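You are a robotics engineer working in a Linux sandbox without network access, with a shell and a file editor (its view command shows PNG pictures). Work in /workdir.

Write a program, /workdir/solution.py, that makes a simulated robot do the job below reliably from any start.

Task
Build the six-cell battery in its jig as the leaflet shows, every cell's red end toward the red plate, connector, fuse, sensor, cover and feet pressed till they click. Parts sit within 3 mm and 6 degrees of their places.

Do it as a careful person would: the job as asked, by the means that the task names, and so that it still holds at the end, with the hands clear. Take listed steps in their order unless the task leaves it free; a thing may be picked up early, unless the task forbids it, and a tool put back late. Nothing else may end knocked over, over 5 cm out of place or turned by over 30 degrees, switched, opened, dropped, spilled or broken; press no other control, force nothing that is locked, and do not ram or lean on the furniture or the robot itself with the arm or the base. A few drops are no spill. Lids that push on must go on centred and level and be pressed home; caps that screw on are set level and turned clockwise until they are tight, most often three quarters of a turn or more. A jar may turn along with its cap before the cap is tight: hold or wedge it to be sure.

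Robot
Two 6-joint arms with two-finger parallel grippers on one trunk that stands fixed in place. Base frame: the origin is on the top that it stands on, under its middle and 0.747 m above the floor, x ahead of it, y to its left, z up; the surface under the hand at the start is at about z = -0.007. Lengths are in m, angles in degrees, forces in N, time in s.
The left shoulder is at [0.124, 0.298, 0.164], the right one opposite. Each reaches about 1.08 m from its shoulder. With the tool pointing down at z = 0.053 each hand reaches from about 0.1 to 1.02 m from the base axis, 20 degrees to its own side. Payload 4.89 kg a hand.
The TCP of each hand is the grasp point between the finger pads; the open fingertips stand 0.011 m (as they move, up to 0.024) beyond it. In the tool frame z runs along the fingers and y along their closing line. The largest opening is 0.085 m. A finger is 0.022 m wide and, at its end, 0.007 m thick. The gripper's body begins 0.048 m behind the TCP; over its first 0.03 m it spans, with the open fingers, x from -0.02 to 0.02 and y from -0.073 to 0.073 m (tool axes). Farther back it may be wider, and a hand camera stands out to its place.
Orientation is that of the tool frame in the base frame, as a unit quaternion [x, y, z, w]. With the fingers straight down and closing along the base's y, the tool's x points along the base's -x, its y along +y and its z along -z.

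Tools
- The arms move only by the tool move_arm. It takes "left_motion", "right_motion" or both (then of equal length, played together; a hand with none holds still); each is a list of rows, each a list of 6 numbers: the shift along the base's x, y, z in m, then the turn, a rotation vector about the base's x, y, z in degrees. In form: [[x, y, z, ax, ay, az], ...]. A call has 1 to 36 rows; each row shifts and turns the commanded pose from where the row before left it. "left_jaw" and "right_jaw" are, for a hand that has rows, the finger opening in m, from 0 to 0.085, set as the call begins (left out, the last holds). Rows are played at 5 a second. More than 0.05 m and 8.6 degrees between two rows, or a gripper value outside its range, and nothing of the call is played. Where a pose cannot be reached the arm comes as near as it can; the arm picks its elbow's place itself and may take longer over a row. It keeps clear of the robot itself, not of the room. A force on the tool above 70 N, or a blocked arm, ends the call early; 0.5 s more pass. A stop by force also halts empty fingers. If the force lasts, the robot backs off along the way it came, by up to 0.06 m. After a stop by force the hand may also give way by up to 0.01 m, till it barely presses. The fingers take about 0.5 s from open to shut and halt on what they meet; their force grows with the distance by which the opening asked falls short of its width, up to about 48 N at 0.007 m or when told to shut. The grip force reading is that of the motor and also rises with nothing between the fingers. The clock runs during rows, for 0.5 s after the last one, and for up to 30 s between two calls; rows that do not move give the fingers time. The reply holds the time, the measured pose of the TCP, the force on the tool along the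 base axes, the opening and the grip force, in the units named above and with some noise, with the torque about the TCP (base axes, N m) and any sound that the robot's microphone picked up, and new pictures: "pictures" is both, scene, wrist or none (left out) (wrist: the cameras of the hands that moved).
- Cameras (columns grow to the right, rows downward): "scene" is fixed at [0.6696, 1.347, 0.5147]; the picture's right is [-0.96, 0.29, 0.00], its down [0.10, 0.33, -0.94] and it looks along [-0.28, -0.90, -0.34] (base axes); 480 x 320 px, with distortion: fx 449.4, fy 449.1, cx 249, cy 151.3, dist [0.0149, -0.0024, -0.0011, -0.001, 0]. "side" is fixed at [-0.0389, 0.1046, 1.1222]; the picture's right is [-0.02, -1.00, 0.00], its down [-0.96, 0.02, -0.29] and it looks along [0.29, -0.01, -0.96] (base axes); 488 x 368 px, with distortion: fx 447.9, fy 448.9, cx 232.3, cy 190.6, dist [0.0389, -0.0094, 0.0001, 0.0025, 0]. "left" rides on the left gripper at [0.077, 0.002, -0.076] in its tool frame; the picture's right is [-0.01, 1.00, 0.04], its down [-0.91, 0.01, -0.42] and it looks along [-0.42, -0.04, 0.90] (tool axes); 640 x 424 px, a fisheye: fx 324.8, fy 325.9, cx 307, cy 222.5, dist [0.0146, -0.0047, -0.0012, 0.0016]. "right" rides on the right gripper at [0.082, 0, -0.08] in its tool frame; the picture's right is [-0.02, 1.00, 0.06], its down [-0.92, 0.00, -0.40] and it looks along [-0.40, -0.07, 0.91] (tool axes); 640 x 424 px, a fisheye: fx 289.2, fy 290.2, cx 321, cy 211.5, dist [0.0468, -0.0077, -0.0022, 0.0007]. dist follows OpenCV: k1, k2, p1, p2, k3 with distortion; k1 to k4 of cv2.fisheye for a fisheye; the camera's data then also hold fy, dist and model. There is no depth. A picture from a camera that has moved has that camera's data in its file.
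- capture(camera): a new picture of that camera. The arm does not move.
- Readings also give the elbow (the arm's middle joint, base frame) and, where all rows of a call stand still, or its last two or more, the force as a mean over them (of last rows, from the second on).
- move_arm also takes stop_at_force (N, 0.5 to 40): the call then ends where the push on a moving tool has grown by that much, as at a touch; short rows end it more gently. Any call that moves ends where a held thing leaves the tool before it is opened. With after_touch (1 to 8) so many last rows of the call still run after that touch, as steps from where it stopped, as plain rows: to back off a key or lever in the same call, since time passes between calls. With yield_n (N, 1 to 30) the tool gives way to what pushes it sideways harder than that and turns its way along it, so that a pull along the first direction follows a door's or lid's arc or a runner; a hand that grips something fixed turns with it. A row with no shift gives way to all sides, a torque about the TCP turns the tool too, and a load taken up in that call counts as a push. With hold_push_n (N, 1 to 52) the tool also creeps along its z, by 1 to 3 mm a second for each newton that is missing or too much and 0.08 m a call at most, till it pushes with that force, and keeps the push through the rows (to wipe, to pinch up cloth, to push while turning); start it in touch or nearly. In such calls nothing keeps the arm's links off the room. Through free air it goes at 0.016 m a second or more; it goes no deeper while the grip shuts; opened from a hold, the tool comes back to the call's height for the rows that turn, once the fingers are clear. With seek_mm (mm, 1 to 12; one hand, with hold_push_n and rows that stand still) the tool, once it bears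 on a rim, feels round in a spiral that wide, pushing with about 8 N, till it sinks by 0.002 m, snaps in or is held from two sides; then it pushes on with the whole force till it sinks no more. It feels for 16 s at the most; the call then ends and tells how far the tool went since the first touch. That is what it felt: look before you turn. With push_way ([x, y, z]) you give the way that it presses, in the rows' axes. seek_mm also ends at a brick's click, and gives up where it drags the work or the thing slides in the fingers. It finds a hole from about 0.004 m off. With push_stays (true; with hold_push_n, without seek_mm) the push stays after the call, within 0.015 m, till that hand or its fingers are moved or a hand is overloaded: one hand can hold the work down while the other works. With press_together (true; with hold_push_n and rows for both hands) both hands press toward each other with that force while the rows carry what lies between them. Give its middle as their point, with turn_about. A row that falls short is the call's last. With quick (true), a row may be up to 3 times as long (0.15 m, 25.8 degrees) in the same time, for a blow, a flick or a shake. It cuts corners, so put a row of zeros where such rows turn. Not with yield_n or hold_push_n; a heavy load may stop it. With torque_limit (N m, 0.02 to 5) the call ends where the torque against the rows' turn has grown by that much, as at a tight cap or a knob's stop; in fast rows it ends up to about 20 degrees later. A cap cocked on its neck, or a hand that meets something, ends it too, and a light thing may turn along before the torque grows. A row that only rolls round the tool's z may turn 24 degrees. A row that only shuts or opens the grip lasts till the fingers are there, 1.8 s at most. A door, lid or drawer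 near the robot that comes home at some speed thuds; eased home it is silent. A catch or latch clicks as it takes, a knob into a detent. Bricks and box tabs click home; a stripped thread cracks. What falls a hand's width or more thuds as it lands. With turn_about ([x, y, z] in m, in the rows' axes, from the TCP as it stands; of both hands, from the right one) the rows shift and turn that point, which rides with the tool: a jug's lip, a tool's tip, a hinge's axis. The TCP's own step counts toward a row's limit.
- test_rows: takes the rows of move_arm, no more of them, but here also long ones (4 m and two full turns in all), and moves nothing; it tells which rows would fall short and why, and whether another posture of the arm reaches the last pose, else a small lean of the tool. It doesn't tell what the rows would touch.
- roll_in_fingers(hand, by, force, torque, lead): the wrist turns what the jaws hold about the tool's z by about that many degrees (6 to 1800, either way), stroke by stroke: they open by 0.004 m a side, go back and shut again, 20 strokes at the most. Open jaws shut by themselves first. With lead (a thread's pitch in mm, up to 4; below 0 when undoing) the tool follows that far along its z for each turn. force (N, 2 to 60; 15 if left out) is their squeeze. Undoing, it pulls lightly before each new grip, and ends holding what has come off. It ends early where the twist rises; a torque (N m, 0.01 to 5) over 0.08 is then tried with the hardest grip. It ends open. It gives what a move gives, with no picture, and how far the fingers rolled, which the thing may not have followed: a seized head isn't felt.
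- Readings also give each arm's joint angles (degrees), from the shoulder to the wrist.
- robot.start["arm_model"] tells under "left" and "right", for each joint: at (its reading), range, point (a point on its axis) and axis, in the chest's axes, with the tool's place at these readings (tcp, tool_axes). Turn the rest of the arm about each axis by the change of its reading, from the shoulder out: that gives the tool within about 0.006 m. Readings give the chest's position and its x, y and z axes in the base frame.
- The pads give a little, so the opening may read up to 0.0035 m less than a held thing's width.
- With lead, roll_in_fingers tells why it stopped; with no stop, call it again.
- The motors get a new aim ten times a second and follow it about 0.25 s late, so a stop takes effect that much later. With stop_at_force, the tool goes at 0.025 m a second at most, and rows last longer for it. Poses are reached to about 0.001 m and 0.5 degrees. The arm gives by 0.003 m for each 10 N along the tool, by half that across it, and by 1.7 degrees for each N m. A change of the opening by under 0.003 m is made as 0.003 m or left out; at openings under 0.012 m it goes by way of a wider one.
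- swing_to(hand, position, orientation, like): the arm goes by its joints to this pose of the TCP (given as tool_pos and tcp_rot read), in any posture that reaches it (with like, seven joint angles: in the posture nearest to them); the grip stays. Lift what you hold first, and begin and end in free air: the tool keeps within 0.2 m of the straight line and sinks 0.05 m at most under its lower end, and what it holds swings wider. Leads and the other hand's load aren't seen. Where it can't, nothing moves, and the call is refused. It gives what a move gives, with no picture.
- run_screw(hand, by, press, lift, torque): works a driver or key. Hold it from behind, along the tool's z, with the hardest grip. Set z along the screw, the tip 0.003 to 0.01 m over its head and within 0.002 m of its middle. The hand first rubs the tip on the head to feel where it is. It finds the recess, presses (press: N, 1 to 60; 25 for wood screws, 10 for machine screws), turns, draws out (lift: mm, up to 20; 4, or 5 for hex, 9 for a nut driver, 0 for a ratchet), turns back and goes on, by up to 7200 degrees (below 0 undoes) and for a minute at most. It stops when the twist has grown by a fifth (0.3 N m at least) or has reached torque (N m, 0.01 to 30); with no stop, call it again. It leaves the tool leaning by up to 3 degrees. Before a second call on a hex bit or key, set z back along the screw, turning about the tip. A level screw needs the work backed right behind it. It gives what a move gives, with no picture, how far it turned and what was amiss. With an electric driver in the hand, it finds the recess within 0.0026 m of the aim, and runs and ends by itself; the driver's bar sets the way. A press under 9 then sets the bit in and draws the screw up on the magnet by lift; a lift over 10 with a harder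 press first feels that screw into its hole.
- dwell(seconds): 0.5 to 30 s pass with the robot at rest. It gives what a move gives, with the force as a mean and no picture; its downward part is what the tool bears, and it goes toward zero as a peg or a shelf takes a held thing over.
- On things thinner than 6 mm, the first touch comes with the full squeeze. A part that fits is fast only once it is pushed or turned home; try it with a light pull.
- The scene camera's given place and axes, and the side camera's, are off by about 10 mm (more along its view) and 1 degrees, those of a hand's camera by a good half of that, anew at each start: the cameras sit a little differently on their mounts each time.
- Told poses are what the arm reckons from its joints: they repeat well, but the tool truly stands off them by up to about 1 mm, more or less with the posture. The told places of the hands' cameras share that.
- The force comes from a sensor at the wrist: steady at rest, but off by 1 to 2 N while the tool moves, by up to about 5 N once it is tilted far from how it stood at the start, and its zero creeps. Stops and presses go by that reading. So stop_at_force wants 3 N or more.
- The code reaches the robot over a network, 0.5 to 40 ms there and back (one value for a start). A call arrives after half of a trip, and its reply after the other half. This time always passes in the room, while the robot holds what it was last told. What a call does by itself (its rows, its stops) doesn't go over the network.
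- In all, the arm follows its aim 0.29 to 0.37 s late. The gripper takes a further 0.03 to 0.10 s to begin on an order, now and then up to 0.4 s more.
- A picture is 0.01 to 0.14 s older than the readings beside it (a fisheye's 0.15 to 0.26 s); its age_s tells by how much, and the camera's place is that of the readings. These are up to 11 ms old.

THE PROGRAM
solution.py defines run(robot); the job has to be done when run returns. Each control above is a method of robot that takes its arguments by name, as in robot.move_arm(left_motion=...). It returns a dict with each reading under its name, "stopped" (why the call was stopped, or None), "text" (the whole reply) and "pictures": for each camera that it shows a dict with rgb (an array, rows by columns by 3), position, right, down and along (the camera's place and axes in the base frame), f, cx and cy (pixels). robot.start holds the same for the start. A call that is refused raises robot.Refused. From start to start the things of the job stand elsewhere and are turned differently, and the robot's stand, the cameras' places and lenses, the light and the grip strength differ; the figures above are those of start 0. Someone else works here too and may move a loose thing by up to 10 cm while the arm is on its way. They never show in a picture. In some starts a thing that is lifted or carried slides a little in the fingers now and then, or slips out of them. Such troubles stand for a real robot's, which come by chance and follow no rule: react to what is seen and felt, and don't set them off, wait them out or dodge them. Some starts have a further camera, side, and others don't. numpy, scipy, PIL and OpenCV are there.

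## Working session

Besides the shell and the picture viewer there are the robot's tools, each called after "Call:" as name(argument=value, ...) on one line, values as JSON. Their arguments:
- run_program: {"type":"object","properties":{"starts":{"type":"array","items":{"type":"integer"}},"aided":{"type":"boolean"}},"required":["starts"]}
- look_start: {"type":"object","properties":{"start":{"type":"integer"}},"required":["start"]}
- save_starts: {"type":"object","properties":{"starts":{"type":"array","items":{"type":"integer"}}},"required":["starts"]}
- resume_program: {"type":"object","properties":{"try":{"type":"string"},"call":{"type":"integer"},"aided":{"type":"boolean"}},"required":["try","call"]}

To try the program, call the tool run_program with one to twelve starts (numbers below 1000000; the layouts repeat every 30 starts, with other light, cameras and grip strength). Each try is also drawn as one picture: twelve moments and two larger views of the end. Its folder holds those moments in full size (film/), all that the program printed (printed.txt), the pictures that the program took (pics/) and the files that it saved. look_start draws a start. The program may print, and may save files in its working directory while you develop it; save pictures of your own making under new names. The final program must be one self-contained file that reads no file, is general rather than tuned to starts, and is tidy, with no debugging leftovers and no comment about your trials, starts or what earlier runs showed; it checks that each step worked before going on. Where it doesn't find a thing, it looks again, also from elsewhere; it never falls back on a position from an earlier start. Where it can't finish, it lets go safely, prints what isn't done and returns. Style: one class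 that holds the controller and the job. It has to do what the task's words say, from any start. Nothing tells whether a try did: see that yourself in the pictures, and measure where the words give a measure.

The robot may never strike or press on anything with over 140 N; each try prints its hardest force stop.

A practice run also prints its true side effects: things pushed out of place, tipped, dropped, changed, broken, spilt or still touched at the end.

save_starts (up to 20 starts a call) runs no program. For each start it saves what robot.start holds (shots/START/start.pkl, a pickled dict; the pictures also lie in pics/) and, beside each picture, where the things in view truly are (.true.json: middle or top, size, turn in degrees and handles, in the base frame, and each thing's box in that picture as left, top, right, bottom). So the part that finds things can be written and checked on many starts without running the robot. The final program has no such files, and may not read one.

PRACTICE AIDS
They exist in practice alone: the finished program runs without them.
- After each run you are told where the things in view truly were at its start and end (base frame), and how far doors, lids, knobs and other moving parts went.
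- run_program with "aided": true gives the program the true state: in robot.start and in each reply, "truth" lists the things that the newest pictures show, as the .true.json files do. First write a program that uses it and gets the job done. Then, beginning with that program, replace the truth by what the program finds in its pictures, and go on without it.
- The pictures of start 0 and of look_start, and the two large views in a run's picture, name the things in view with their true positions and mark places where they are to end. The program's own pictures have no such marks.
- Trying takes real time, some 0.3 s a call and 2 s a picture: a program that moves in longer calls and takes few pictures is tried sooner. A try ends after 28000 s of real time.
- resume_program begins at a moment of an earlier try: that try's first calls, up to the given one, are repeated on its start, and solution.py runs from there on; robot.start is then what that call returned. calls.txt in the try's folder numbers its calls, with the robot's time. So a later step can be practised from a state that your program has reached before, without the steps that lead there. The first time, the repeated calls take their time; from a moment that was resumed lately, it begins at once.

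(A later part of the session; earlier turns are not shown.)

```bash
cd /workdir; cat src/a_kin.py; grep -n "def surroundings" -A22 src/c_parts.py; grep -n "def leaflet_boxes" -A14 src/c_parts.py
```

```text
"""Builds the six-cell battery in its jig with a two-armed robot.

The hand cameras are calibrated on the jig, the bench is surveyed, and every
part is located by fitting its edge model to close pictures.  Parts that can't
go straight to their seats are first moved, turned or stood up on a free spot.
Lengths are in metres and angles in degrees; part drawings are in millimetres.
"""
import contextlib
import itertools
import re
from types import SimpleNamespace as Record

import cv2
import numpy as np
from scipy import ndimage
from scipy.optimize import linear_sum_assignment
from scipy.spatial import ConvexHull
from scipy.spatial.transform import Rotation

# ---------------------------------------------------------------- geometry

MM = 0.001
EX, EY, EZ = np.eye(3)
DOWN = np.diag([-1.0, 1.0, -1.0])
CORNERS = np.array(list(itertools.product((-1.0, 1.0), repeat=3)))


def turn(axis, degrees=1.0):
    return Rotation.from_rotvec(np.radians(degrees) * np.asarray(axis, float)).as_matrix()


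def turn_between(first, second):
    """The rotation vector, in degrees, that takes one pose's axes to another's."""
    return Rotation.from_matrix(second[:3, :3] @ first[:3, :3].T).as_rotvec(degrees=True)


def pose(place=(0, 0, 0), axes=np.eye(3)):
    """A 4 x 4 pose, or a stack of them."""
    result = np.zeros(np.broadcast_shapes(np.shape(place)[:-1], np.shape(axes)[:-2]) + (4, 4))
    result[..., :3, :3], result[..., :3, 3], result[..., 3, 3] = axes, place, 1
    return result


def inverse(frame):
    return np.linalg.inv(frame)


def shifted(frame, shift):
    return pose(frame[..., :3, 3] + shift, frame[..., :3, :3])


def nudged(frame, step):
    """The pose shifted by step[:3] mm and turned about its origin by step[3:6] degrees."""
    return pose(frame[..., :3, 3] + step[..., :3] * MM, turn(step[..., 3:6]) @ frame[..., :3, :3])


def step_between(first, second):
    return np.r_[(second - first)[:3, 3] / MM, turn_between(first, second)]


def scaled(frame, factor):
    return frame * [factor, factor, factor, 1]


def placed(frame, points):
    origin = frame[:3, 3] if frame.ndim == 2 else frame[..., None, :3, 3]
    return np.asarray(points) @ np.swapaxes(frame[..., :3, :3], -1, -2) + origin


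def unit(vector):
    return vector / (np.linalg.norm(vector, axis=-1, keepdims=True) + 1e-12)


def dot(first, second):
    return (first * second).sum(-1)


def heading(vector):
    return np.degrees(np.arctan2(vector[..., 1], vector[..., 0]))


def wrapped(degrees):
    return (degrees + 180) % 360 - 180


def segment_gap(a0, a1, b0, b1):
    """The distance between segments a and b."""
    u, v, w = a1 - a0, b1 - b0, a0 - b0
    uu, uv, vv, uw, vw = dot(u, u) + 1e-12, dot(u, v), dot(v, v) + 1e-12, dot(u, w), dot(v, w)
    s = np.clip((uv * vw - vv * uw) / (uu * vv - uv * uv + 1e-15), 0, 1)
    t = np.clip((uv * s + vw) / vv, 0, 1)
    s = np.clip((uv * t - uw) / uu, 0, 1)
    return np.linalg.norm(w + u * s[..., None] - v * t[..., None], axis=-1)


def box_gap(points, frame, half):
    """The signed distance of points from a box."""
    excess = np.abs((points - frame[:3, 3]) @ frame[:3, :3]) - half
    return np.linalg.norm(np.maximum(excess, 0), axis=-1) + np.minimum(excess.max(-1), 0)


# ---------------------------------------------------------------- the arms

SIDE = {"left": 1.0, "right": -1.0}
OTHER = {"left": "right", "right": "left"}
BASE = {hand: np.array([0.06, 0.42 * side, 0.1638]) for hand, side in SIDE.items()}
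UPPER_ARM, FOREARM, WRIST_OFFSET, WRIST_LINK, TOOL_LENGTH = 0.425, 0.392, 0.134, 0.1, 0.242
JOINT_LOW = np.array([-165, -90, 14, -60, 22, -171])
JOINT_HIGH = np.array([165, 108, 161, 268, 158, 171])
LINK_RADII = np.array([0.074, 0.063, 0.041, 0.06, 0.035, 0.041, 0.036, 0.038, 0.014, 0.007, 0.006, 0.006])
LINK_BULK = np.array([0.079, 0.065, 0.05, 0.06, 0.045, 0.048, 0.048, 0.045, 0.022, 0.03, 0.013, 0.013])
POST = np.array([[[[0, 0, -0.05], [0, 0, 0.034]], [[0.052, 0, 0.098], [-0.09, 0, 0.098]], [[0, 0, 0.094], [-0.158, 0, 0.8]]]])
POST_RADII, POST_BULK = np.array([0.031, 0.005, 0.0]), np.array([0.057, 0.031, 0.025])
SELF_MARGIN, ARMS_APART = 0.025, 0.065
PARK_JOINTS = [(pan, -24, 78, 54, 90, 0) for pan in (0, -30, -65, 35, -100, 70)]
EASY_JOINTS = np.array([0, 5, 112, 117, 90, 0])
ROW_UNITS = np.array([MM, MM, MM, 1, 1, 1])
WIDEST = 0.085
PAD_WIDTH, PAD_THICKNESS, PAD_LENGTH = 0.022, 0.0075, 0.0375


def tip_reach(opening):
    """How far the fingertips stand beyond the TCP."""
    return np.interp(opening, (0, 0.008, 0.018, 0.026, 0.035, 0.045, 0.055, 0.063, 0.07, 0.078, 0.0853),
                     (0.0241, 0.0243, 0.0242, 0.0238, 0.023, 0.0217, 0.0198, 0.0179, 0.0159, 0.0132, 0.0104))


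def arm_state(hand, tools, opening=WIDEST):
    """Joint angles and link segments of an arm, elbow up, for a stack of tool poses."""
    tools = np.asarray(tools).reshape(-1, 4, 4)
    side, base = SIDE[hand], BASE[hand]
    x, y, z, tcp = (tools[:, :3, k] for k in range(4))
    wrist3 = tcp - TOOL_LENGTH * z
    radius = np.maximum(np.linalg.norm((wrist3 - base)[:, :2], axis=1), WRIST_OFFSET)
    pan = np.radians(heading(wrist3 - base)) + side * np.arcsin(WRIST_OFFSET / radius)
    ahead = np.stack([np.cos(pan), np.sin(pan), 0 * pan], 1)
    inward = side * np.cross(ahead, EZ)
    pitch = np.arctan2(-dot(z, ahead), -z[:, 2])
    link = ahead * np.cos(pitch)[:, None] - EZ * np.sin(pitch)[:, None]
    wrist2 = wrist3 - WRIST_LINK * link
    out, up = dot(wrist2 - base, ahead), (wrist2 - base)[:, 2]
    bend = np.arccos(np.clip((out ** 2 + up ** 2 - UPPER_ARM ** 2 - FOREARM ** 2) / (2 * UPPER_ARM * FOREARM), -1, 1))
    lift = np.arctan2(out, up) - np.arctan2(FOREARM * np.sin(bend), UPPER_ARM + FOREARM * np.cos(bend))
    swing = np.arccos(np.clip(dot(z, inward), -1, 1))
    roll = np.arctan2(side * dot(np.cross(link, x), z), -dot(link, x))
    joints = np.degrees(np.stack([-side * pan, lift, bend, lift + bend - pitch, swing, roll], 1))
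    root = np.broadcast_to(base, tcp.shape)
    elbow = root + UPPER_ARM * (ahead * np.sin(lift)[:, None] + EZ * np.cos(lift)[:, None])
    spread = (opening / 2 + 0.002) * y
    knuckles = (0.049 + 0.1 * opening) * y
    tip = tcp + (tip_reach(opening) - 0.008) * z
    links = [(root - 0.16 * EZ, root + 0.02 * EZ),
             (root + 0.038 * inward, root + 0.158 * inward),
             (root + 0.138 * inward, elbow + 0.138 * inward),
             (elbow + 0.027 * inward, elbow + 0.147 * inward),
             (elbow + 0.007 * inward, wrist2 - 0.127 * inward),
             (wrist2 - 0.147 * inward, wrist2 - 0.007 * inward),
             (wrist2 - 0.02 * link, wrist3),
             (wrist3 - 0.02 * z, tcp - 0.09 * z),
             (tcp - 0.057 * z - knuckles, tcp - 0.057 * z + knuckles),
             (tcp - 0.1 * z + 0.04 * x, tcp - 0.098 * z + 0.082 * x),
             (tcp - 0.03 * z + spread, tip + spread),
             (tcp - 0.03 * z - spread, tip - spread)]
    return joints, np.array(links).transpose(2, 0, 1, 3)


def tool_poses(hand, joints):
    """The tool poses for a stack of joint angles."""
    side = SIDE[hand]
    pan, lift, bend, wrist, swing, roll = np.radians(joints).T[..., None]
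    ahead = EX * np.cos(pan) - side * EY * np.sin(pan)
    inward, pitch = side * np.cross(ahead, EZ), lift + bend - wrist
    link = ahead * np.cos(pitch) - EZ * np.sin(pitch)
    z = inward * np.cos(swing) - np.sin(swing) * (ahead * np.sin(pitch) + EZ * np.cos(pitch))
    x = side * np.sin(roll) * np.cross(z, link) - link * np.cos(roll)
    place = (BASE[hand] + ahead * (UPPER_ARM * np.sin(lift) + FOREARM * np.sin(lift + bend))
             + EZ * (UPPER_ARM * np.cos(lift) + FOREARM * np.cos(lift + bend))
             + WRIST_OFFSET * inward + WRIST_LINK * link + TOOL_LENGTH * z)
    return pose(place, np.stack([x, np.cross(z, x), z], -1))


def link_gaps(links, radii, others, other_radii):
    """The gaps between each of a stack of arms' links and each of some other links."""
    gaps = segment_gap(links[:, :, None, 0], links[:, :, None, 1], others[:, None, :, 0], others[:, None, :, 1])
    return gaps - radii[:, None] - other_radii


def arm_gap(hand, tools, other_tools, opening=WIDEST):
    radii = LINK_RADII + 0.015 * np.isin(np.arange(12), (1, 2, 3))
    return link_gaps(arm_state(hand, tools, opening)[1][:, 2:], radii[2:], arm_state(OTHER[hand], other_tools)[1], radii).min((1, 2))


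def posture_gap(hand, tools, other_tools):
    """How far apart, in degrees of the big joints, an arm's postures for tool poses are."""
    return np.abs((arm_state(hand, tools)[0][:, None] - arm_state(hand, other_tools)[0]) * (1, 1, 1, 0.4, 0.4, 0.15)).max(-1)


def robot_clearance(hand, tools, other_tools, opening=WIDEST):
    """For each tool pose, the room left to the robot's own parts; negative out of reach."""
    joints, links = arm_state(hand, tools, opening)
    gap = np.min([link_gaps(links[:, 5:], LINK_RADII[5:], links[:, :3], LINK_RADII[:3]).min((1, 2)),
                  link_gaps(links[:, 3:], LINK_RADII[3:], POST, POST_RADII).min((1, 2)), arm_gap(hand, tools, other_tools, opening)], 0)
    return np.where(((joints > JOINT_LOW) & (joints < JOINT_HIGH)).all(1), gap - SELF_MARGIN, -1.0)


def robot_balls(hand, tool, other_tool):
    """Middles and radii of balls that fill what a hand's camera may see of the post and the arms."""
    links = np.vstack([POST[0], arm_state(hand, tool)[1][0, :6], arm_state(OTHER[hand], other_tool)[1][0]])
    return np.linspace(links[:, 0], links[:, 1], 12).reshape(-1, 3), np.tile(np.r_[POST_BULK, LINK_BULK[:6], LINK_BULK], 12)


def rows_through(start, targets):
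    """The rows, rounded as the robot rounds them, that lead through poses; and the poses before and after each."""
    rows, poses = [], [start]
    for target in targets:
        count = max(np.linalg.norm((target - poses[-1])[:3, 3]) / 0.045, np.linalg.norm(turn_between(poses[-1], target)) / 8, 1)
        for left in range(int(np.ceil(count)), 0, -1):
            step = (step_between(poses[-1], target) / left).round(1)
            rows.append((step * ROW_UNITS).tolist())
            poses.append(nudged(poses[-1], step))
    return rows, np.array(poses)


def between(poses):
    """The poses a third and two thirds of the way from each pose to the next."""
    steps = np.array([step_between(first, second) for first, second in zip(poses, poses[1:])])
    return np.concatenate([nudged(poses[:-1], share * steps) for share in (1 / 3, 2 / 3)])


def arc(hand, start, goal):
    """Tool poses, about a row apart, along which the joints turn evenly and the height changes evenly."""
    ends = arm_state(hand, [start, goal])[0]
    path = tool_poses(hand, np.linspace(*ends, 40))
    twists = np.degrees(Rotation.from_matrix(path[1:, :3, :3] @ path[:-1, :3, :3].transpose(0, 2, 1)).magnitude())
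    effort = np.r_[0, np.maximum(np.linalg.norm(np.diff(path[:, :3, 3], axis=0), axis=1) / 0.043, twists / 7.8).cumsum()]
    shares = np.interp(np.linspace(0, effort[-1], int(effort[-1]) + 2), effort, np.linspace(0, 1, 40))[1:-1]
    path = tool_poses(hand, ends[0] + shares[:, None] * (ends[1] - ends[0]))
    path[:, 2, 3] = start[2, 3] + shares * (goal[2, 3] - start[2, 3])
    return np.concatenate([path, [goal]])
56:def surroundings(jig):
57-    """Boxes that hold the wall behind the bench and the conveyor on its right."""
58-    return [(jig @ pose((0, 0.94, 0)), np.array([2, 0.5, 2])), (jig @ pose((1.29, 0.2, 0)), np.array([0.5, 0.55, 2]))]
59-
60-
61-def shell_solids():
62-    walls = [block(112.4, 28.95, (0, 2)), block(110, (15.13, 17.18), (1, 10.9))]
63-    for side in (1, -1):
64-        post = np.vstack([block((102.9, 109.1), (17.5, 25.7), (1, 16.4)), block((104.7, 107.3), (19.3, 23.9), (16.4, 19))])
65-        walls += [block(112.4, (26.04, 28.95), (0, 10.9)) * [1, side, 1], post * [side, 1, 1],
66-                  block((109.45, 112.4), 28.95, (0, 10.9)) * [side, 1, 1]]
67-    walls += [block((bay - 32.9, bay + 32.9), (-6.62, -4.41), (1, 9.6)) for bay in BAYS]
68-    walls += [block(xs, (16, 27), (1, 10.1))
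69-              for xs in ((-87.6, -84.3), (-3.15, 3.45), (32.6, 39.6), (56.45, 63.65), (76.4, 79.9))]
70-    return [("slate", wall) for wall in walls]
71-
72-
73-def part_kinds(scale):
74-    """What is known of each kind of part, in a frame at its middle with z up as it is fitted.
75-
76-    rests: attitudes in which it lies; twins: turns that leave it the same; flips: turns that leave
77-    its outline the same; sign: the printed patch, and bare ones beside it, that tell those apart;
78-    grips: (axes with y as the closing line, width, half length and span in z of the gripped face, liking);
48:def leaflet_boxes(stand):
49-    """Boxes, as (pose, half sizes), that hold the leaflet and the strut behind it; the stand's pose carries its scale."""
50-    size = np.linalg.norm(stand[:3, 0])
51-    sheet, strut = pose(axes=turn(EX, 60.7)) @ pose((0, 0.145, -0.04)), pose((0, 0.14, 0.085))
52-    return [(scaled(stand @ frame, 1 / size), size * np.array(half) + 0.01)
53-            for frame, half in ((sheet, (0.206, 0.147, 0.038)), (strut, (0.206, 0.046, 0.085)))]
54-
55-
56-def surroundings(jig):
57-    """Boxes that hold the wall behind the bench and the conveyor on its right."""
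58-    return [(jig @ pose((0, 0.94, 0)), np.array([2, 0.5, 2])), (jig @ pose((1.29, 0.2, 0)), np.array([0.5, 0.55, 2]))]
59-
60-
61-def shell_solids():
62-    walls = [block(112.4, 28.95, (0, 2)), block(110, (15.13, 17.18), (1, 10.9))]
```

```bash
cd /workdir; cat src/h_plan.py src/i_job.py
```

```text
    # ------------------------------------------------------------ planning

    def relief(self, skip=None):
        """The heights of the bench and of all parts but one."""
        relief = self.ground.copy()
        for part in self.parts:
            if part is not skip:
                stamp(relief, part.kind.model, part.frame)
        return relief

    def fitted(self, name=None):
        return [part for part in self.parts if name in (part.kind.name, None) and part.seat is not None]

    def loose(self, name=None):
        return [part for part in self.parts if name in (part.kind.name, None) and part.seat is None]

    def free_seats(self, kind):
        return sorted(set(range(len(kind.seats))) - {part.seat for part in self.fitted(kind.name)})

    def seat_pose(self, kind, seat):
        shell = self.fitted("shell")
        return (shell[0].frame if shell else shifted(self.jig, kind.model.half[2] * EZ)) @ kind.seats[seat]

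    def seat_under(self, part):
        """The free seat in whose mouth a loose part already stands the right way round, or None."""
        for seat, twin in itertools.product(self.free_seats(part.kind), part.kind.twins):
            miss = step_between(self.seat_pose(part.kind, seat) @ pose(axes=twin), part.frame)
            if (np.abs(miss) < (2.5, 2.5, 9, 10, 10, 23 if part.kind.name == "foot" else 6)).all():
                return seat
        return None

    def free_spots(self, part, relief):
        """Some places on the bare table, with room round them, that both arms reach with ease."""
        space = cv2.distanceTransform(np.uint8((relief < self.level + MM) & (self.paint == TABLE)), cv2.DIST_L2, 3) * MM
        spots = placed(self.jig, lattice((-0.45, 0.45), (-0.26, 0.3), -JIG_HEIGHT, 0.01))
        reaches = np.array([np.linalg.norm((spots - BASE[hand])[:, :2], axis=1) for hand in SIDE])
        spare = under(space, spots) - part.kind.model.half[0]
        merit = (np.minimum(spare, 0.05) - 0.4 * np.abs(reaches - reaches.clip(0.36, 0.7)).sum(0)
                 - 0.6 * np.maximum(0.2 - np.linalg.norm(spots[:, :2], axis=1), 0) - (spare < 0.008))
        chosen = []
        while len(chosen) < 5:
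            chosen.append(spots[merit.argmax()])
            merit[np.linalg.norm(spots - chosen[-1], axis=1) < 0.07] -= 0.5
        return chosen

    def picks(self, kind, frame, reliefs):
        """The ways to take a part at a pose, as (hand, indices of grasps, their merits, opening)."""
        grasps = kind.grasps
        tools = frame @ grasps.frames
        for width, slack in itertools.product(np.unique(grasps.widths), (0.012, 0.006)):
            opening = min(width + slack, WIDEST)
            index = np.flatnonzero((grasps.widths == width) & (opening > width + 0.0015) & (tools[:, 2, 2] < STEEPEST) & (np.abs(tools[:, 2, 1]) < 0.5))
            near, wide = (headroom(relief, tools[index], gripper_points(width, opening)) for relief in reliefs)
            merits = (grasps.merits[index] - 1.2 * tools[index, 2, 2] + 60 * np.minimum(near, 0.0025)
                      + 60 * np.clip(wide, -0.004, 0) + 40 * slack)
            index, merits = index[near > 0.6 * MM], merits[near > 0.6 * MM]
            if len(index):
                keys = np.c_[grasps.groups[index], (tools[index, :3, 3] / 0.005).round()]
                _, some, spread = np.unique(keys, return_index=True, return_inverse=True, axis=0)
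                for hand in SIDE:
                    ease = self.ease(hand, tools[index[some]], opening)[spread.ravel()]
                    tried = [np.abs((tools[index] - tool) * (1, 1, 1, 10)).max((1, 2)) < 0.2 for who, tool in self.failed if who == hand]
                    able = (ease > -1) & (sum(tried) < 2)
                    yield hand, index[able], (merits + ease - 0.15 * len(tried) - 0.4 * sum(tried))[able], opening

    def ease(self, hand, tools, opening):
        """How much low tool poses suit an arm; -1 where it can't get there and away again."""
        room = np.minimum(self.best_room(hand, tools, opening=opening, low=True), self.best_room(hand, self.hovering(tools, 0.015), opening=opening))
        reach = np.linalg.norm(tools[:, :3, 3] - BASE[hand], axis=1)
        return np.where(room > 0.002, 25 * np.minimum(room, 0.01) - 0.3 * reach - np.maximum(reach - 0.8, 0) + 0.03 * (hand == self.hand), -1)

    def transfers(self, part, picks, goals, relief, seat):
        """The ways to bring a part to any of some goals, best first."""
        kind, found = part.kind, []
        if seat is None:
            longest_drop, dislikes = 0.005 if abs(goals[0][2, 2]) < 0.5 else 0.3 * MM, (300, 1)
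        else:
            longest_drop, dislikes = 0.012 if kind.name == "cell" else 0.003, (70, 6)
        twins = pose(axes=np.array(kind.twins if seat is not None or len(kind.twins) < 3 else [np.eye(3)]))
        for hand, index, merits, opening in picks:
            if not len(index):
                continue
            width, options = kind.grasps.widths[index[0]], []
            points = gripper_points(width, width + RELEASE)
            for rank, (goal, twin) in enumerate(itertools.product(goals, twins)):
                tools = goal @ twin @ kind.grasps.frames[index]
                able = np.flatnonzero(tools[:, 2, 2] < (STEEPEST if seat is None else -0.9 if kind.model.half[0] < 0.1 else -0.68))
                drops = np.maximum(MM - headroom(relief, tools[able], points), 0)
                total = merits[able] - np.dot(dislikes, (drops, 1 + tools[able, 2, 2])) - 0.3 * rank / len(goals) / len(twins)
                order = np.argsort(-total)
                order = order[drops[order] < longest_drop]
                for best in order[np.unique(kind.grasps.groups[index[able[order]]], return_index=True)[1]]:
                    options.append(Record(part=part, hand=hand, grasp=kind.grasps.frames[index[able[best]]], width=width, opening=opening,
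                                          goal=goal @ twin, twin=twin, seat=seat, merit=total[best], taker=None))
            options = sorted(options, key=lambda option: -option.merit)[:400]
            if options:
                ease = self.ease(hand, np.array([option.goal @ option.grasp for option in options]), width + RELEASE)
                found += [altered(option, merit=option.merit + each) for option, each in zip(options, ease) if each > -1]
        return sorted(found, key=lambda option: -option.merit)

    def plan(self, part, frame, stages=(0, 1, 2, 3)):
        """The next move for a part, or None: to its seat (0), else onto a free spot, upright (1), lying (2) or just as it is (3)."""
        kind, relief = part.kind, self.relief(part)
        reliefs = widened(relief, 2), widened(relief, 5)
        picks = list(self.picks(kind, frame, reliefs))
        for stage in stages:
            if stage == 0 and kind.name == "board" and frame[2, 2] < 0.5:
                options = self.hand_overs(part, frame, relief)
            elif stage == 0:
                seat = self.seat_under(altered(part, frame=frame)) or self.free_seats(kind)[0]
                options = self.transfers(part, picks, [self.seat_pose(kind, seat)], widened(relief, 1), seat)
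            else:
                rest = kind.rests[min(stage, len(kind.rests)) - 1] if stage < 3 else self.levelled(kind, frame)[:3, :3]
                goals = [pose(spot, turn(EZ, way) @ rest) for spot in self.free_spots(part, relief) for way in range(0, 360, 30)]
                options = self.transfers(part, picks, self.settled(kind.model, np.array(goals)), reliefs[1], None)
            for option in options[:60:6]:
                if stage != 2 or self.plan(part, option.goal, (1, 0)):
                    return option
        return None

    def hand_overs(self, part, frame, relief):
        """At most one way to take the lying board by its long edges, near an end, and pass it to the other hand."""
        kind, (length, _, height) = part.kind, part.kind.model.half
        levelling = pose(axes=turn(EX, np.degrees(np.arctan2(frame[2, 2], frame[2, 1]))))
        ends, shares, leans, depths = np.array(list(itertools.product((1, -1), (0.75, 0.55, 0.95), (0, 20, 40), np.arange(1.7, 5, 0.2) * MM))).T
        axes = turn(np.outer(-ends * leans, EZ)) @ turn(EX, 90) @ turn(np.outer(90 - 90 * ends, EZ))
        corners = np.outer(ends * shares * length, EX) - np.outer(depths - np.sin(np.radians(leans)) * PAD_WIDTH / 2, EY)
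        edges = Record(frames=pose(corners - tip_reach(2 * height) * axes[:, :, 2], axes), widths=np.full(len(ends), 2 * height),
                       merits=400 * depths - leans / 30 - np.abs(shares - 0.75), groups=ends + leans)
        gives = [(merit, hand, edges.frames[each], opening)
                 for hand, index, merits, opening in self.picks(altered(kind, grasps=edges), frame @ levelling, (widened(relief, 2), widened(relief, 5)))
                 for each, merit in zip(index, merits)]
        meetings = np.array([pose(spot + 0.085 * EZ, turn(EZ, way) @ turn(EX, roll))
                             for spot in self.free_spots(part, relief) for way in range(0, 360, 15) for roll in (35, 45, 55)])
        for _, hand, grasp, opening in sorted(gives, key=lambda give: -give[0])[:60:4]:
            frames, away = kind.grasps.frames, -np.sign(grasp[0, 3])
            index = np.flatnonzero((frames[:, 2, 2] < -0.99) & (frames[:, 0, 0] * away > 0.9) & ((frames[:, 0, 3] - grasp[0, 3]) * away > 0.046))
            takes = self.transfers(part, [(OTHER[hand], index, kind.grasps.merits[index], 0.022)], [self.seat_pose(kind, 0)], widened(relief, 1), 0)
            if takes:
                tools = {hand: meetings @ grasp, OTHER[hand]: meetings @ takes[0].grasp}
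                room = np.min([self.room(each, tools[each] @ pose(back * EZ), tools[OTHER[each]], 0.03) for each in SIDE for back in (-0.03, -0.08)], 0)
                strain = sum(np.abs(arm_state(each, tools[each])[0][:, 2:] - (100, 110, 90, 0)) @ (1, 0.5, 1, 0.3) for each in SIDE)
                if room.max() > 0.008:
                    meeting = meetings[np.argmin(strain + 1000 * (room < 0.008))]
                    return [Record(part=part, hand=hand, grasp=levelling @ grasp, width=2 * height, opening=opening, seat=0,
                                   goal=meeting @ inverse(levelling), taker=altered(takes[0], grip=meeting @ takes[0].grasp))]
        return []

    # ------------------------------------------------------------ handling

    def pick(self, plan):
        """Takes hold of a part as planned."""
        part, hand = plan.part, plan.hand
        hover = self.hovering(part.frame @ plan.grasp, 0.015)
        wide = self.best_room(hand, hover[None])[0] > 0.009
        self.confirm(part, self.read(self.picture(hover, hand, WIDEST if wide else plan.opening)))
        relief, grip = widened(self.relief(part), 1), part.frame @ plan.grasp
        spare, spare_open = (headroom(relief, grip, gripper_points(opening)) for opening in (plan.width, plan.opening))
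        self.move(hand, jaw=plan.opening, rest=1)
        self.move(hand, [shifted(grip, 0.022 * EZ)], rest=2)
        feel = spare_open + 0.002 if min(spare, spare_open) < 0.0018 else 0
        touch = self.lower(grip, 0.003, feel)
        if touch is not None:
            if touch > 0.003:
                raise RuntimeError(f"a finger landed on something beside the {part.kind.name}")
            part.frame = shifted(part.frame, np.clip(touch + spare_open, -0.002, 0.002) * EZ)
            stretch = (tip_reach(plan.opening) - tip_reach(plan.width)) * grip[2, 2]
            grip = shifted(grip, (touch + stretch + np.clip(spare - 0.0005, 0.0002, 0.0015)) * EZ)
        if feel or touch is not None:
            self.move(hand, [grip])
        self.move(hand, jaw=plan.width - SQUEEZE, rest=3)
        if not self.holds(plan):
            raise RuntimeError(f"the fingers didn't close on the {part.kind.name}")
        planned = inverse(plan.grasp)
        self.load = altered(plan, held=shifted(planned, (inverse(self.tool(hand)) @ part.frame - planned)[:3, 3] * [1, 0, 1]))

    def sight_load(self, view):
        """Measures how the part sits in the fingers, where it may have slid; most likely that is downward."""
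        load, view = self.load, self.read(frame_view(altered(view), self.mount[view.hand], 0))
        if not self.holds(load):
            raise RuntimeError(f"the {load.part.kind.name} has slipped out")
        model = load.part.kind.model
        ends = with_edges(model, np.abs(unit(model.spans) @ load.held[0, :3]) < 0.8)
        view.odd[:], view.sure[:] = np.maximum(view.odd, 0.6), 1
        view = marked(altered(view, rim=self.rim), model, (view.tool @ load.held)[:3, 3], ())
        spread = 1, 0.15, 2, 0.3, min(2, 0.02 / np.abs(load.held[0, :3] * model.half).max()), 0.3

        def fit(shape, start, windows):
            step, support = fit_edges(lambda step: [(view, view.camera, shape, view.tool @ nudged(load.held, start + step), ())], spread, windows)
            return start + step, support[0]

        starts = [(x, 0, z, 0, 0, 0) for x, z in SLIDES]
        if load.part.kind.name == "board":
            starts += [step_between(load.held, pose(axes=turn(EZ, twist)) @ load.held) for twist in (4, -4)]
        steps, supports = map(np.array, zip(*[fit(model, start, (4, 3, 2, 1.5)) for start in starts]))
        merits = supports + [fit(ends, step, ())[1] for step in steps] + pose_scores(ends, view.tool @ nudged(load.held, steps), [view])[1]
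        doubts = np.minimum(0.06 * np.abs(steps[:, 0]), 0.35) + np.maximum(0.02 * steps[:, 2], -0.12 * steps[:, 2]) + 0.1 * np.abs(steps[:, 5])
        load.held = nudged(load.held, steps[np.argmax(merits - doubts)])

    def sight_jig(self, view):
        """Measures the shell's place in the jig; returns the correction for where this arm reckons the jig to be."""
        host = (self.fitted("cover") + self.fitted("shell"))[:1]
        fronts = [(part.kind.model, part.frame) for part in self.fitted()]
        if self.load:
            fronts.append((self.load.part.kind.model, view.tool @ self.load.held))

        def unpack(values):
            return [nudged(self.jig, step) @ inverse(self.jig) for step in (values[:6], np.r_[values[6:8], 0, 0, 0, values[8]])]

        def scene(values):
            error, slide = unpack(values)
            return [(view, view.camera, self.jig_shape, error @ self.jig, fronts)] + [
                (view, view.camera, part.kind.model, error @ slide @ part.frame, [each for each in fronts if each[1] is not part.frame]) for part in host]

        values, _ = fit_edges(scene, (1, 1, 0.5, 0.15, 0.15, 0.3, 0.3, 0.3, 0.15), (5, 3, 2, 1.5))
        error, slide = unpack(values)
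        for part in self.fitted():
            part.frame = slide @ part.frame
        return error

    def set_down(self, goal):
        """Puts the held part down on the bench at a pose."""
        hand, load = self.hand, self.load
        self.sight_load(self.picture(self.hovering(goal @ inverse(load.held), 0.015)))
< truncated lines 226-242 >
...m = max([0] + [each for each in touches if each < clear + 0.005])
            inside = max(mouth, min(mouth + 0.0015, rim - 0.0007), min(mouth + 0.004, rim - 0.0045))
            last = count == len(spots) or min(touches, default=inside) < inside
            spot = spots[np.argmin(touches + 0.3 * MM * np.linalg.norm(PECKS[:count], axis=1)) if last else count]
            above = shifted(spot, (max([clear] + touches) + 0.003) * EZ)
            self.move(hand, [shifted(self.aim[hand], max((above - self.aim[hand])[2, 3], 0) * EZ), above], rest=1)
            touch = self.lower(spot, clear + MM, beyond, ENTRY_FORCE)
            if touch is None or self.clicked or touch < inside + 0.0007 * last:
                return spot
            if last or count > 3 and min(touches) > clear + 0.005:
                return None
            touches.append(touch)

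    def insert(self):
        """Puts the held part into its seat."""
        load, hand = self.load, self.hand
        kind, relief = load.part.kind, widened(self.relief(load.part), 1)
        entry = -headroom(widened(relief, 4), load.goal, np.vstack([kind.model.corners, kind.model.middles]))
        self.go(hand, self.hovering(load.goal @ inverse(load.held), 0.015))
        self.clicked = False
        for _ in range(2):
            if self.move(hand, [shifted(load.goal @ inverse(load.held), (entry + 0.008) * EZ)], stop_at_force=ENTRY_FORCE):
                self.rise(0.005)
            view = self.picture()
            self.sight_load(view)
            error = self.sight_jig(view)
            load.goal = error @ self.seat_pose(kind, load.seat) @ load.twin
            place = load.goal @ inverse(load.held)
            spare = headroom(relief, inverse(error) @ place, gripper_points(load.width, load.width + RELEASE)) - MM
            drop = max(-spare, 0)
            entered = self.feel_in(shifted(place, drop * EZ), entry - drop, max(kind.catch - drop, 0.0024), np.clip(spare, 0, 0.006))
            if entered is not None:
                return self.push_home(shifted(entered, -drop * EZ), -spare - MM / 2, error)
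            gap = entry + 0.008 - (self.aim[hand] - place)[2, 3]
            self.rise(max(gap, 0.004))
            if gap < 0.003:
                break
        self.jig_checked = False
        raise RuntimeError(f"the {kind.name} didn't go into its seat")

    def push_home(self, place, floor, error):
        """Pushes on the held part, which has entered its seat, lets go of it, and presses it if it hasn't clicked.

        From here on it is never pulled back, as it might take the shell with it.
        """
        load, self.load = self.load, None
        part, kind = load.part, load.part.kind
        part.frame = self.seat_pose(kind, load.seat)
        self.bear_down(place, *((HARDEST_PUSH, max(floor, -0.006)) if kind.catch else (LIGHT_PUSH, max(floor, 0) + MM)))
        self.move(self.hand, jaw=load.width + RELEASE, rest=2)
        self.rise(0.03)
        self.press(part, load.seat, error)

    def press(self, part, seat, error):
        """Feels whether a part is down in its seat, and presses it with the shut fingers till it is or till it clicks."""
        hand, kind = self.hand, part.kind
        frame, proud = self.seat_pose(kind, seat), 0
        if not (kind.catch and self.clicked):
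            tops = self.pressing_poses(hand, part, placed(frame, kind.crown), [heading(self.aim[hand][:3, 1]) - 90])
            if not len(tops):
                raise RuntimeError(f"the {hand} hand can't press the {kind.name}")
            top = error @ tops[0]
            self.move(hand, [shifted(top, 0.024 * EZ)], 0, rest=2)
            proud, part.presses = self.lower(top, 0.009, 0.004), part.presses + 1
            if proud is not None and (-0.0025 if kind.catch else MM) < proud < 0.011:
                proud = self.bear_down(top, *((HARDEST_PUSH, -0.003) if kind.catch else (2 * LIGHT_PUSH, MM)))
            self.rise(0.012)
        silent = kind.catch and not self.clicked
        if proud is not None and abs(proud) < (0.0012 * (part.presses > 1) if silent else 0.0025):
            if silent:
                print(f"The {kind.name} is pressed right down, but no click was heard.")
            part.frame, part.seat = frame, seat
            self.map_battery()
        self.move(hand, [self.hovering(self.aim[hand], 0.015)])
        if part.seat is None:
            self.jig_checked = part.presses != 2 and proud is not None and proud < 0.006
            raise RuntimeError(f"the {kind.name} isn't home in its seat")

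    def pressing_poses(self, hand, part, spot, headings, leans=(12, 22)):
        """Poses, the most upright first, in which a hand's shut fingers bear on a spot of a part and on nothing else."""
        slants = [(0, 0)] + [lean * np.array(way) for lean in leans for way in ((1, 0), (-1, 0), (0, 1), (0, -1))]
        tools = []
        for (lean, roll), way, shift in itertools.product(slants, headings, (0, 4, -4)):
            axes = turn(EZ, way) @ turn(EY, lean) @ turn(EX, roll) @ DOWN
            corner = np.r_[-np.sign(axes[2, :2].round(2)) * (PAD_WIDTH / 2, PAD_THICKNESS), tip_reach(0)]
            tools.append(pose(spot - axes @ corner + axes[:, 0] * (MM, MM, 0) * shift, axes))
        tools = np.array(tools)
        free = headroom(widened(self.relief(part), 2), tools, gripper_points(0)) > -MM / 2
        return tools[free & (self.ease(hand, tools, 0) > -1)]

    def press_in_place(self, part, seat):
        """Presses home a part that lies in a seat without being held."""
        self.clicked = False
        for hand in (self.hand, OTHER[self.hand]):
            frame = self.seat_pose(part.kind, seat)
            for top in self.pressing_poses(hand, part, placed(frame, part.kind.crown), heading(frame[:3, 0]) + np.array([0, 180, 90, -90]))[:1]:
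                return self.press(part, seat, self.sight_jig(self.picture(self.hovering(top, 0.015), hand, 0.06)))
        raise RuntimeError(f"no hand reaches the {part.kind.name}")

    def drags(self, part):
        """Ways to draw a part along the bench toward more room, as (hand, pose on its top, shift), best first."""
        model, relief = part.kind.model, self.relief(part)
        points = placed(part.frame, np.vstack([model.corners, model.points]))
        pulls = turn(np.outer(range(0, 360, 20), EZ)) @ EX * DRAG
        track = points + (np.linspace(0.2, 1, 9)[:, None] * pulls[:, None])[:, :, None]
        free = (under(-widened(-relief, 1), track) - track[..., 2]).max((1, 2)) < 0.0015
        hemmed = (under(widened(relief, 14), track[:, -1]) > points[:, 2].min() + 0.002).mean(1)
        nearest = np.min([np.linalg.norm((track[:, -1] - foot)[..., :2], axis=-1) for foot in (*BASE.values(), 0)], (0, 2))
        spots = placed(part.frame, np.outer((0, 0.6, -0.6), model.half * EX))
        spots[:, 2] = under(widened(self.relief(), 3), spots)
        ways = []
        for hand, spot in itertools.product(SIDE, spots):
            tops, whim = self.pressing_poses(hand, part, spot, range(0, 360, 30), (15, 30, 45)), self.chance.normal(0, 0.15)
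            for pull, gain in zip(pulls[free], (np.minimum(nearest, 0.25) - 0.02 * hemmed)[free]) if len(tops) else ():
                ease = np.minimum(self.ease(hand, tops, 0), self.ease(hand, shifted(tops, pull), 0))
                merits = 60 * gain + ease - tops[:, 2, 2] + 200 * (spot - spots[0]) @ pull + whim
                able = (ease > -1) & (headroom(relief, shifted(tops, pull), gripper_points(0)) > 0)
                ways += [(merit, hand, top, pull) for merit, top in zip(merits[able], tops[able])]
        return [way[1:] for way in sorted(ways, key=lambda way: -way[0])]

    def drag(self, part):
        """Draws a part that can't be gripped where it lies a little way along, under the shut fingers."""
        for hand, top, pull in self.drags(part)[:1]:
            self.go(hand, self.hovering(top, 0.015), 0)
            self.move(hand, [shifted(top, 0.02 * EZ)], rest=2)
            touch = self.lower(top, 0.006, 0.006)
            if touch is not None:
                self.move(hand, shifted(top, (touch - MM) * EZ + np.outer(np.linspace(0, 1, 12), pull)), stop_at_force=2 * LIGHT_PUSH)
                part.frame = shifted(part.frame, (self.aim[hand] - top)[:3, 3] * [1, 1, 0])
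            return self.move(hand, [shifted(self.aim[hand], 0.015 * EZ), self.hovering(self.aim[hand], 0.015)])
        raise RuntimeError(f"there is no way to take the {part.kind.name}")

    def hand_over(self):
        """Passes the held part to the other hand, which takes it by its faces."""
        give, take = self.load, self.load.taker
        self.sight_load(self.picture(give.goal @ give.grasp))
        grip = shifted(take.grip, (self.tool(give.hand) @ give.held - give.goal)[:3, 3])
        clear = pose(-0.04 * EZ)
        self.go(take.hand, grip @ clear, take.opening)
        if not self.move(take.hand, [grip], stop_at_force=TOUCH_FORCE):
            self.move(take.hand, jaw=0, rest=3)
        passed = self.holds(take) and self.holds(give)
        leaves, self.load = (give, altered(take, held=inverse(take.grasp))) if passed else (take, give)
        self.move(leaves.hand, jaw=leaves.width + 0.014, rest=2)
        self.move(leaves.hand, [self.aim[leaves.hand] @ clear @ clear])
        self.hand = self.load.hand
        if not passed:
            raise RuntimeError(f"the other hand didn't get the {give.part.kind.name}")

    def recover(self):
        """Draws the hand up, puts back what it still holds, and looks for what has slipped out."""
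        hand, load = self.hand, self.load
        if load and not self.holds(load):
            self.load, load.part.frame = None, self.settled(load.part.kind.model, self.aim[hand] @ load.held)
        with contextlib.suppress(RuntimeError):
            if not self.load:
                self.move(hand, jaw=self.opening(hand) + 0.006, rest=1)
            self.move(hand, [shifted(self.aim[hand], 0.015 * EZ), self.hovering(self.aim[hand], 0.015)])
        if self.load:
            self.put_back()
        elif load and (load.seat is None or np.linalg.norm((load.part.frame - load.goal)[:2, 3]) > 0.01):
            with contextlib.suppress(RuntimeError):
                self.find_again(load.part, load.part.frame[:3, 3])

    def put_back(self):
        """Puts the held part down where it was taken, else on a free spot, else right below the hand."""
        hand, load = self.hand, self.load
        model, carried = load.part.kind.model, self.aim[hand] @ load.held
        spare = pose(np.array(self.free_spots(load.part, self.relief(load.part))), self.levelled(load.part.kind, carried)[:3, :3])
        for goal in [load.part.frame] * all(part is not load.part for part in self.in_the_way()) + list(self.settled(model, spare)):
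            with contextlib.suppress(RuntimeError):
                if self.load and self.holds(load):
                    self.set_down(goal)
        if self.load:
            load.part.frame = self.settled(model, self.aim[hand] @ load.held)
            with contextlib.suppress(RuntimeError):
                self.lower(load.part.frame @ inverse(load.held))
            self.load = None
            with contextlib.suppress(RuntimeError):
                self.move(hand, jaw=load.width + RELEASE, rest=2)
                self.rise(0.05)

    # ------------------------------------------------------------ the job

    def advance(self, part, stages):
        """Makes one move with a loose part, or with a neighbour that hems it in."""
        kind = part.kind
        self.examine(part)
        seat = self.seat_under(part) if 0 in stages else None
        if seat is not None and not part.presses and not kind.sign:
            return self.press_in_place(part, seat)
        plan = self.plan(part, part.frame, stages)
        if not plan:
            neighbours = without(self.loose_within(part.frame, kind.model.half + 0.025), part)
            if seat is not None:
                return self.press_in_place(part, seat)
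            if not neighbours or 0 not in stages:
                self.failed = []
                return self.drag(part)
            return self.advance(neighbours[self.chance.integers(len(neighbours))], (1, 2, 3))
        self.failed.append((plan.hand, part.frame @ plan.grasp))
        self.pick(plan)
        place = plan.goal @ inverse(self.load.held)
        if seat is not None and seat == plan.seat and kind.catch > (part.frame - plan.goal)[2, 3] > -kind.catch:
            self.clicked, self.idle = False, self.force()
            return self.push_home(place, -0.003, pose())
        self.move(self.hand, [shifted(self.aim[self.hand], 0.015 * EZ), self.hovering(self.aim[self.hand], 0.015)])
        if plan.taker:
            self.hand_over()
        if plan.seat is None:
            self.set_down(plan.goal)
        else:
            self.insert()
        self.failed.pop()

    def loose_within(self, frame, half):
        return [part for part in self.loose() if box_gap(placed(part.frame, part.kind.model.points), frame, half).min() < 0]

    def on_jig(self):
        """The loose parts that lie where the battery is built, or the fingers go beside it."""
        return self.loose_within(self.jig, self.kinds["shell"].model.half + (0.008, 0.018, 0.03))

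    def in_the_way(self):
        return self.on_jig() + [part for part in self.loose("shell") + self.loose("cover") if self.beneath(part)]

    def fit(self, name):
        """Fits all parts of a kind, after clearing the jig of others."""
        kind, self.failed = self.kinds[name], []
        for _ in range(20 + 4 * len(kind.seats)):
            if not self.free_seats(kind):
                return
            try:
                if not self.jig_checked:
                    self.check_jig()
                strays = sorted(self.in_the_way(), key=lambda part: (not self.beneath(part), part.kind is kind))
                part = strays[0] if strays else self.fetch(name)
                self.advance(part, range(any(stray.kind is not kind for stray in strays), 4))
            except (RuntimeError, ValueError, self.robot.Refused) as trouble:
                print(f"{name}: {trouble}")
                self.recover()
        if self.free_seats(kind):
            raise RuntimeError(f"the {name} couldn't be fitted")

    def build(self):
        """Does the job step by step, draws the hands away, and tells what is left undone."""
        names = [name for step in STEPS for name in step]
        try:
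            self.get_bearings()
            while names:
                self.fit(names[0])
                names.pop(0)
        except (RuntimeError, self.robot.Refused) as trouble:
            print(f"Stopping: {trouble}")
        with contextlib.suppress(RuntimeError, self.robot.Refused):
            self.recover()
            self.rise(0.08)
        print("Not fitted: " + ", ".join(names) if names else "The battery is built.")


def run(robot):
    BatteryBuilder(robot).build()
```

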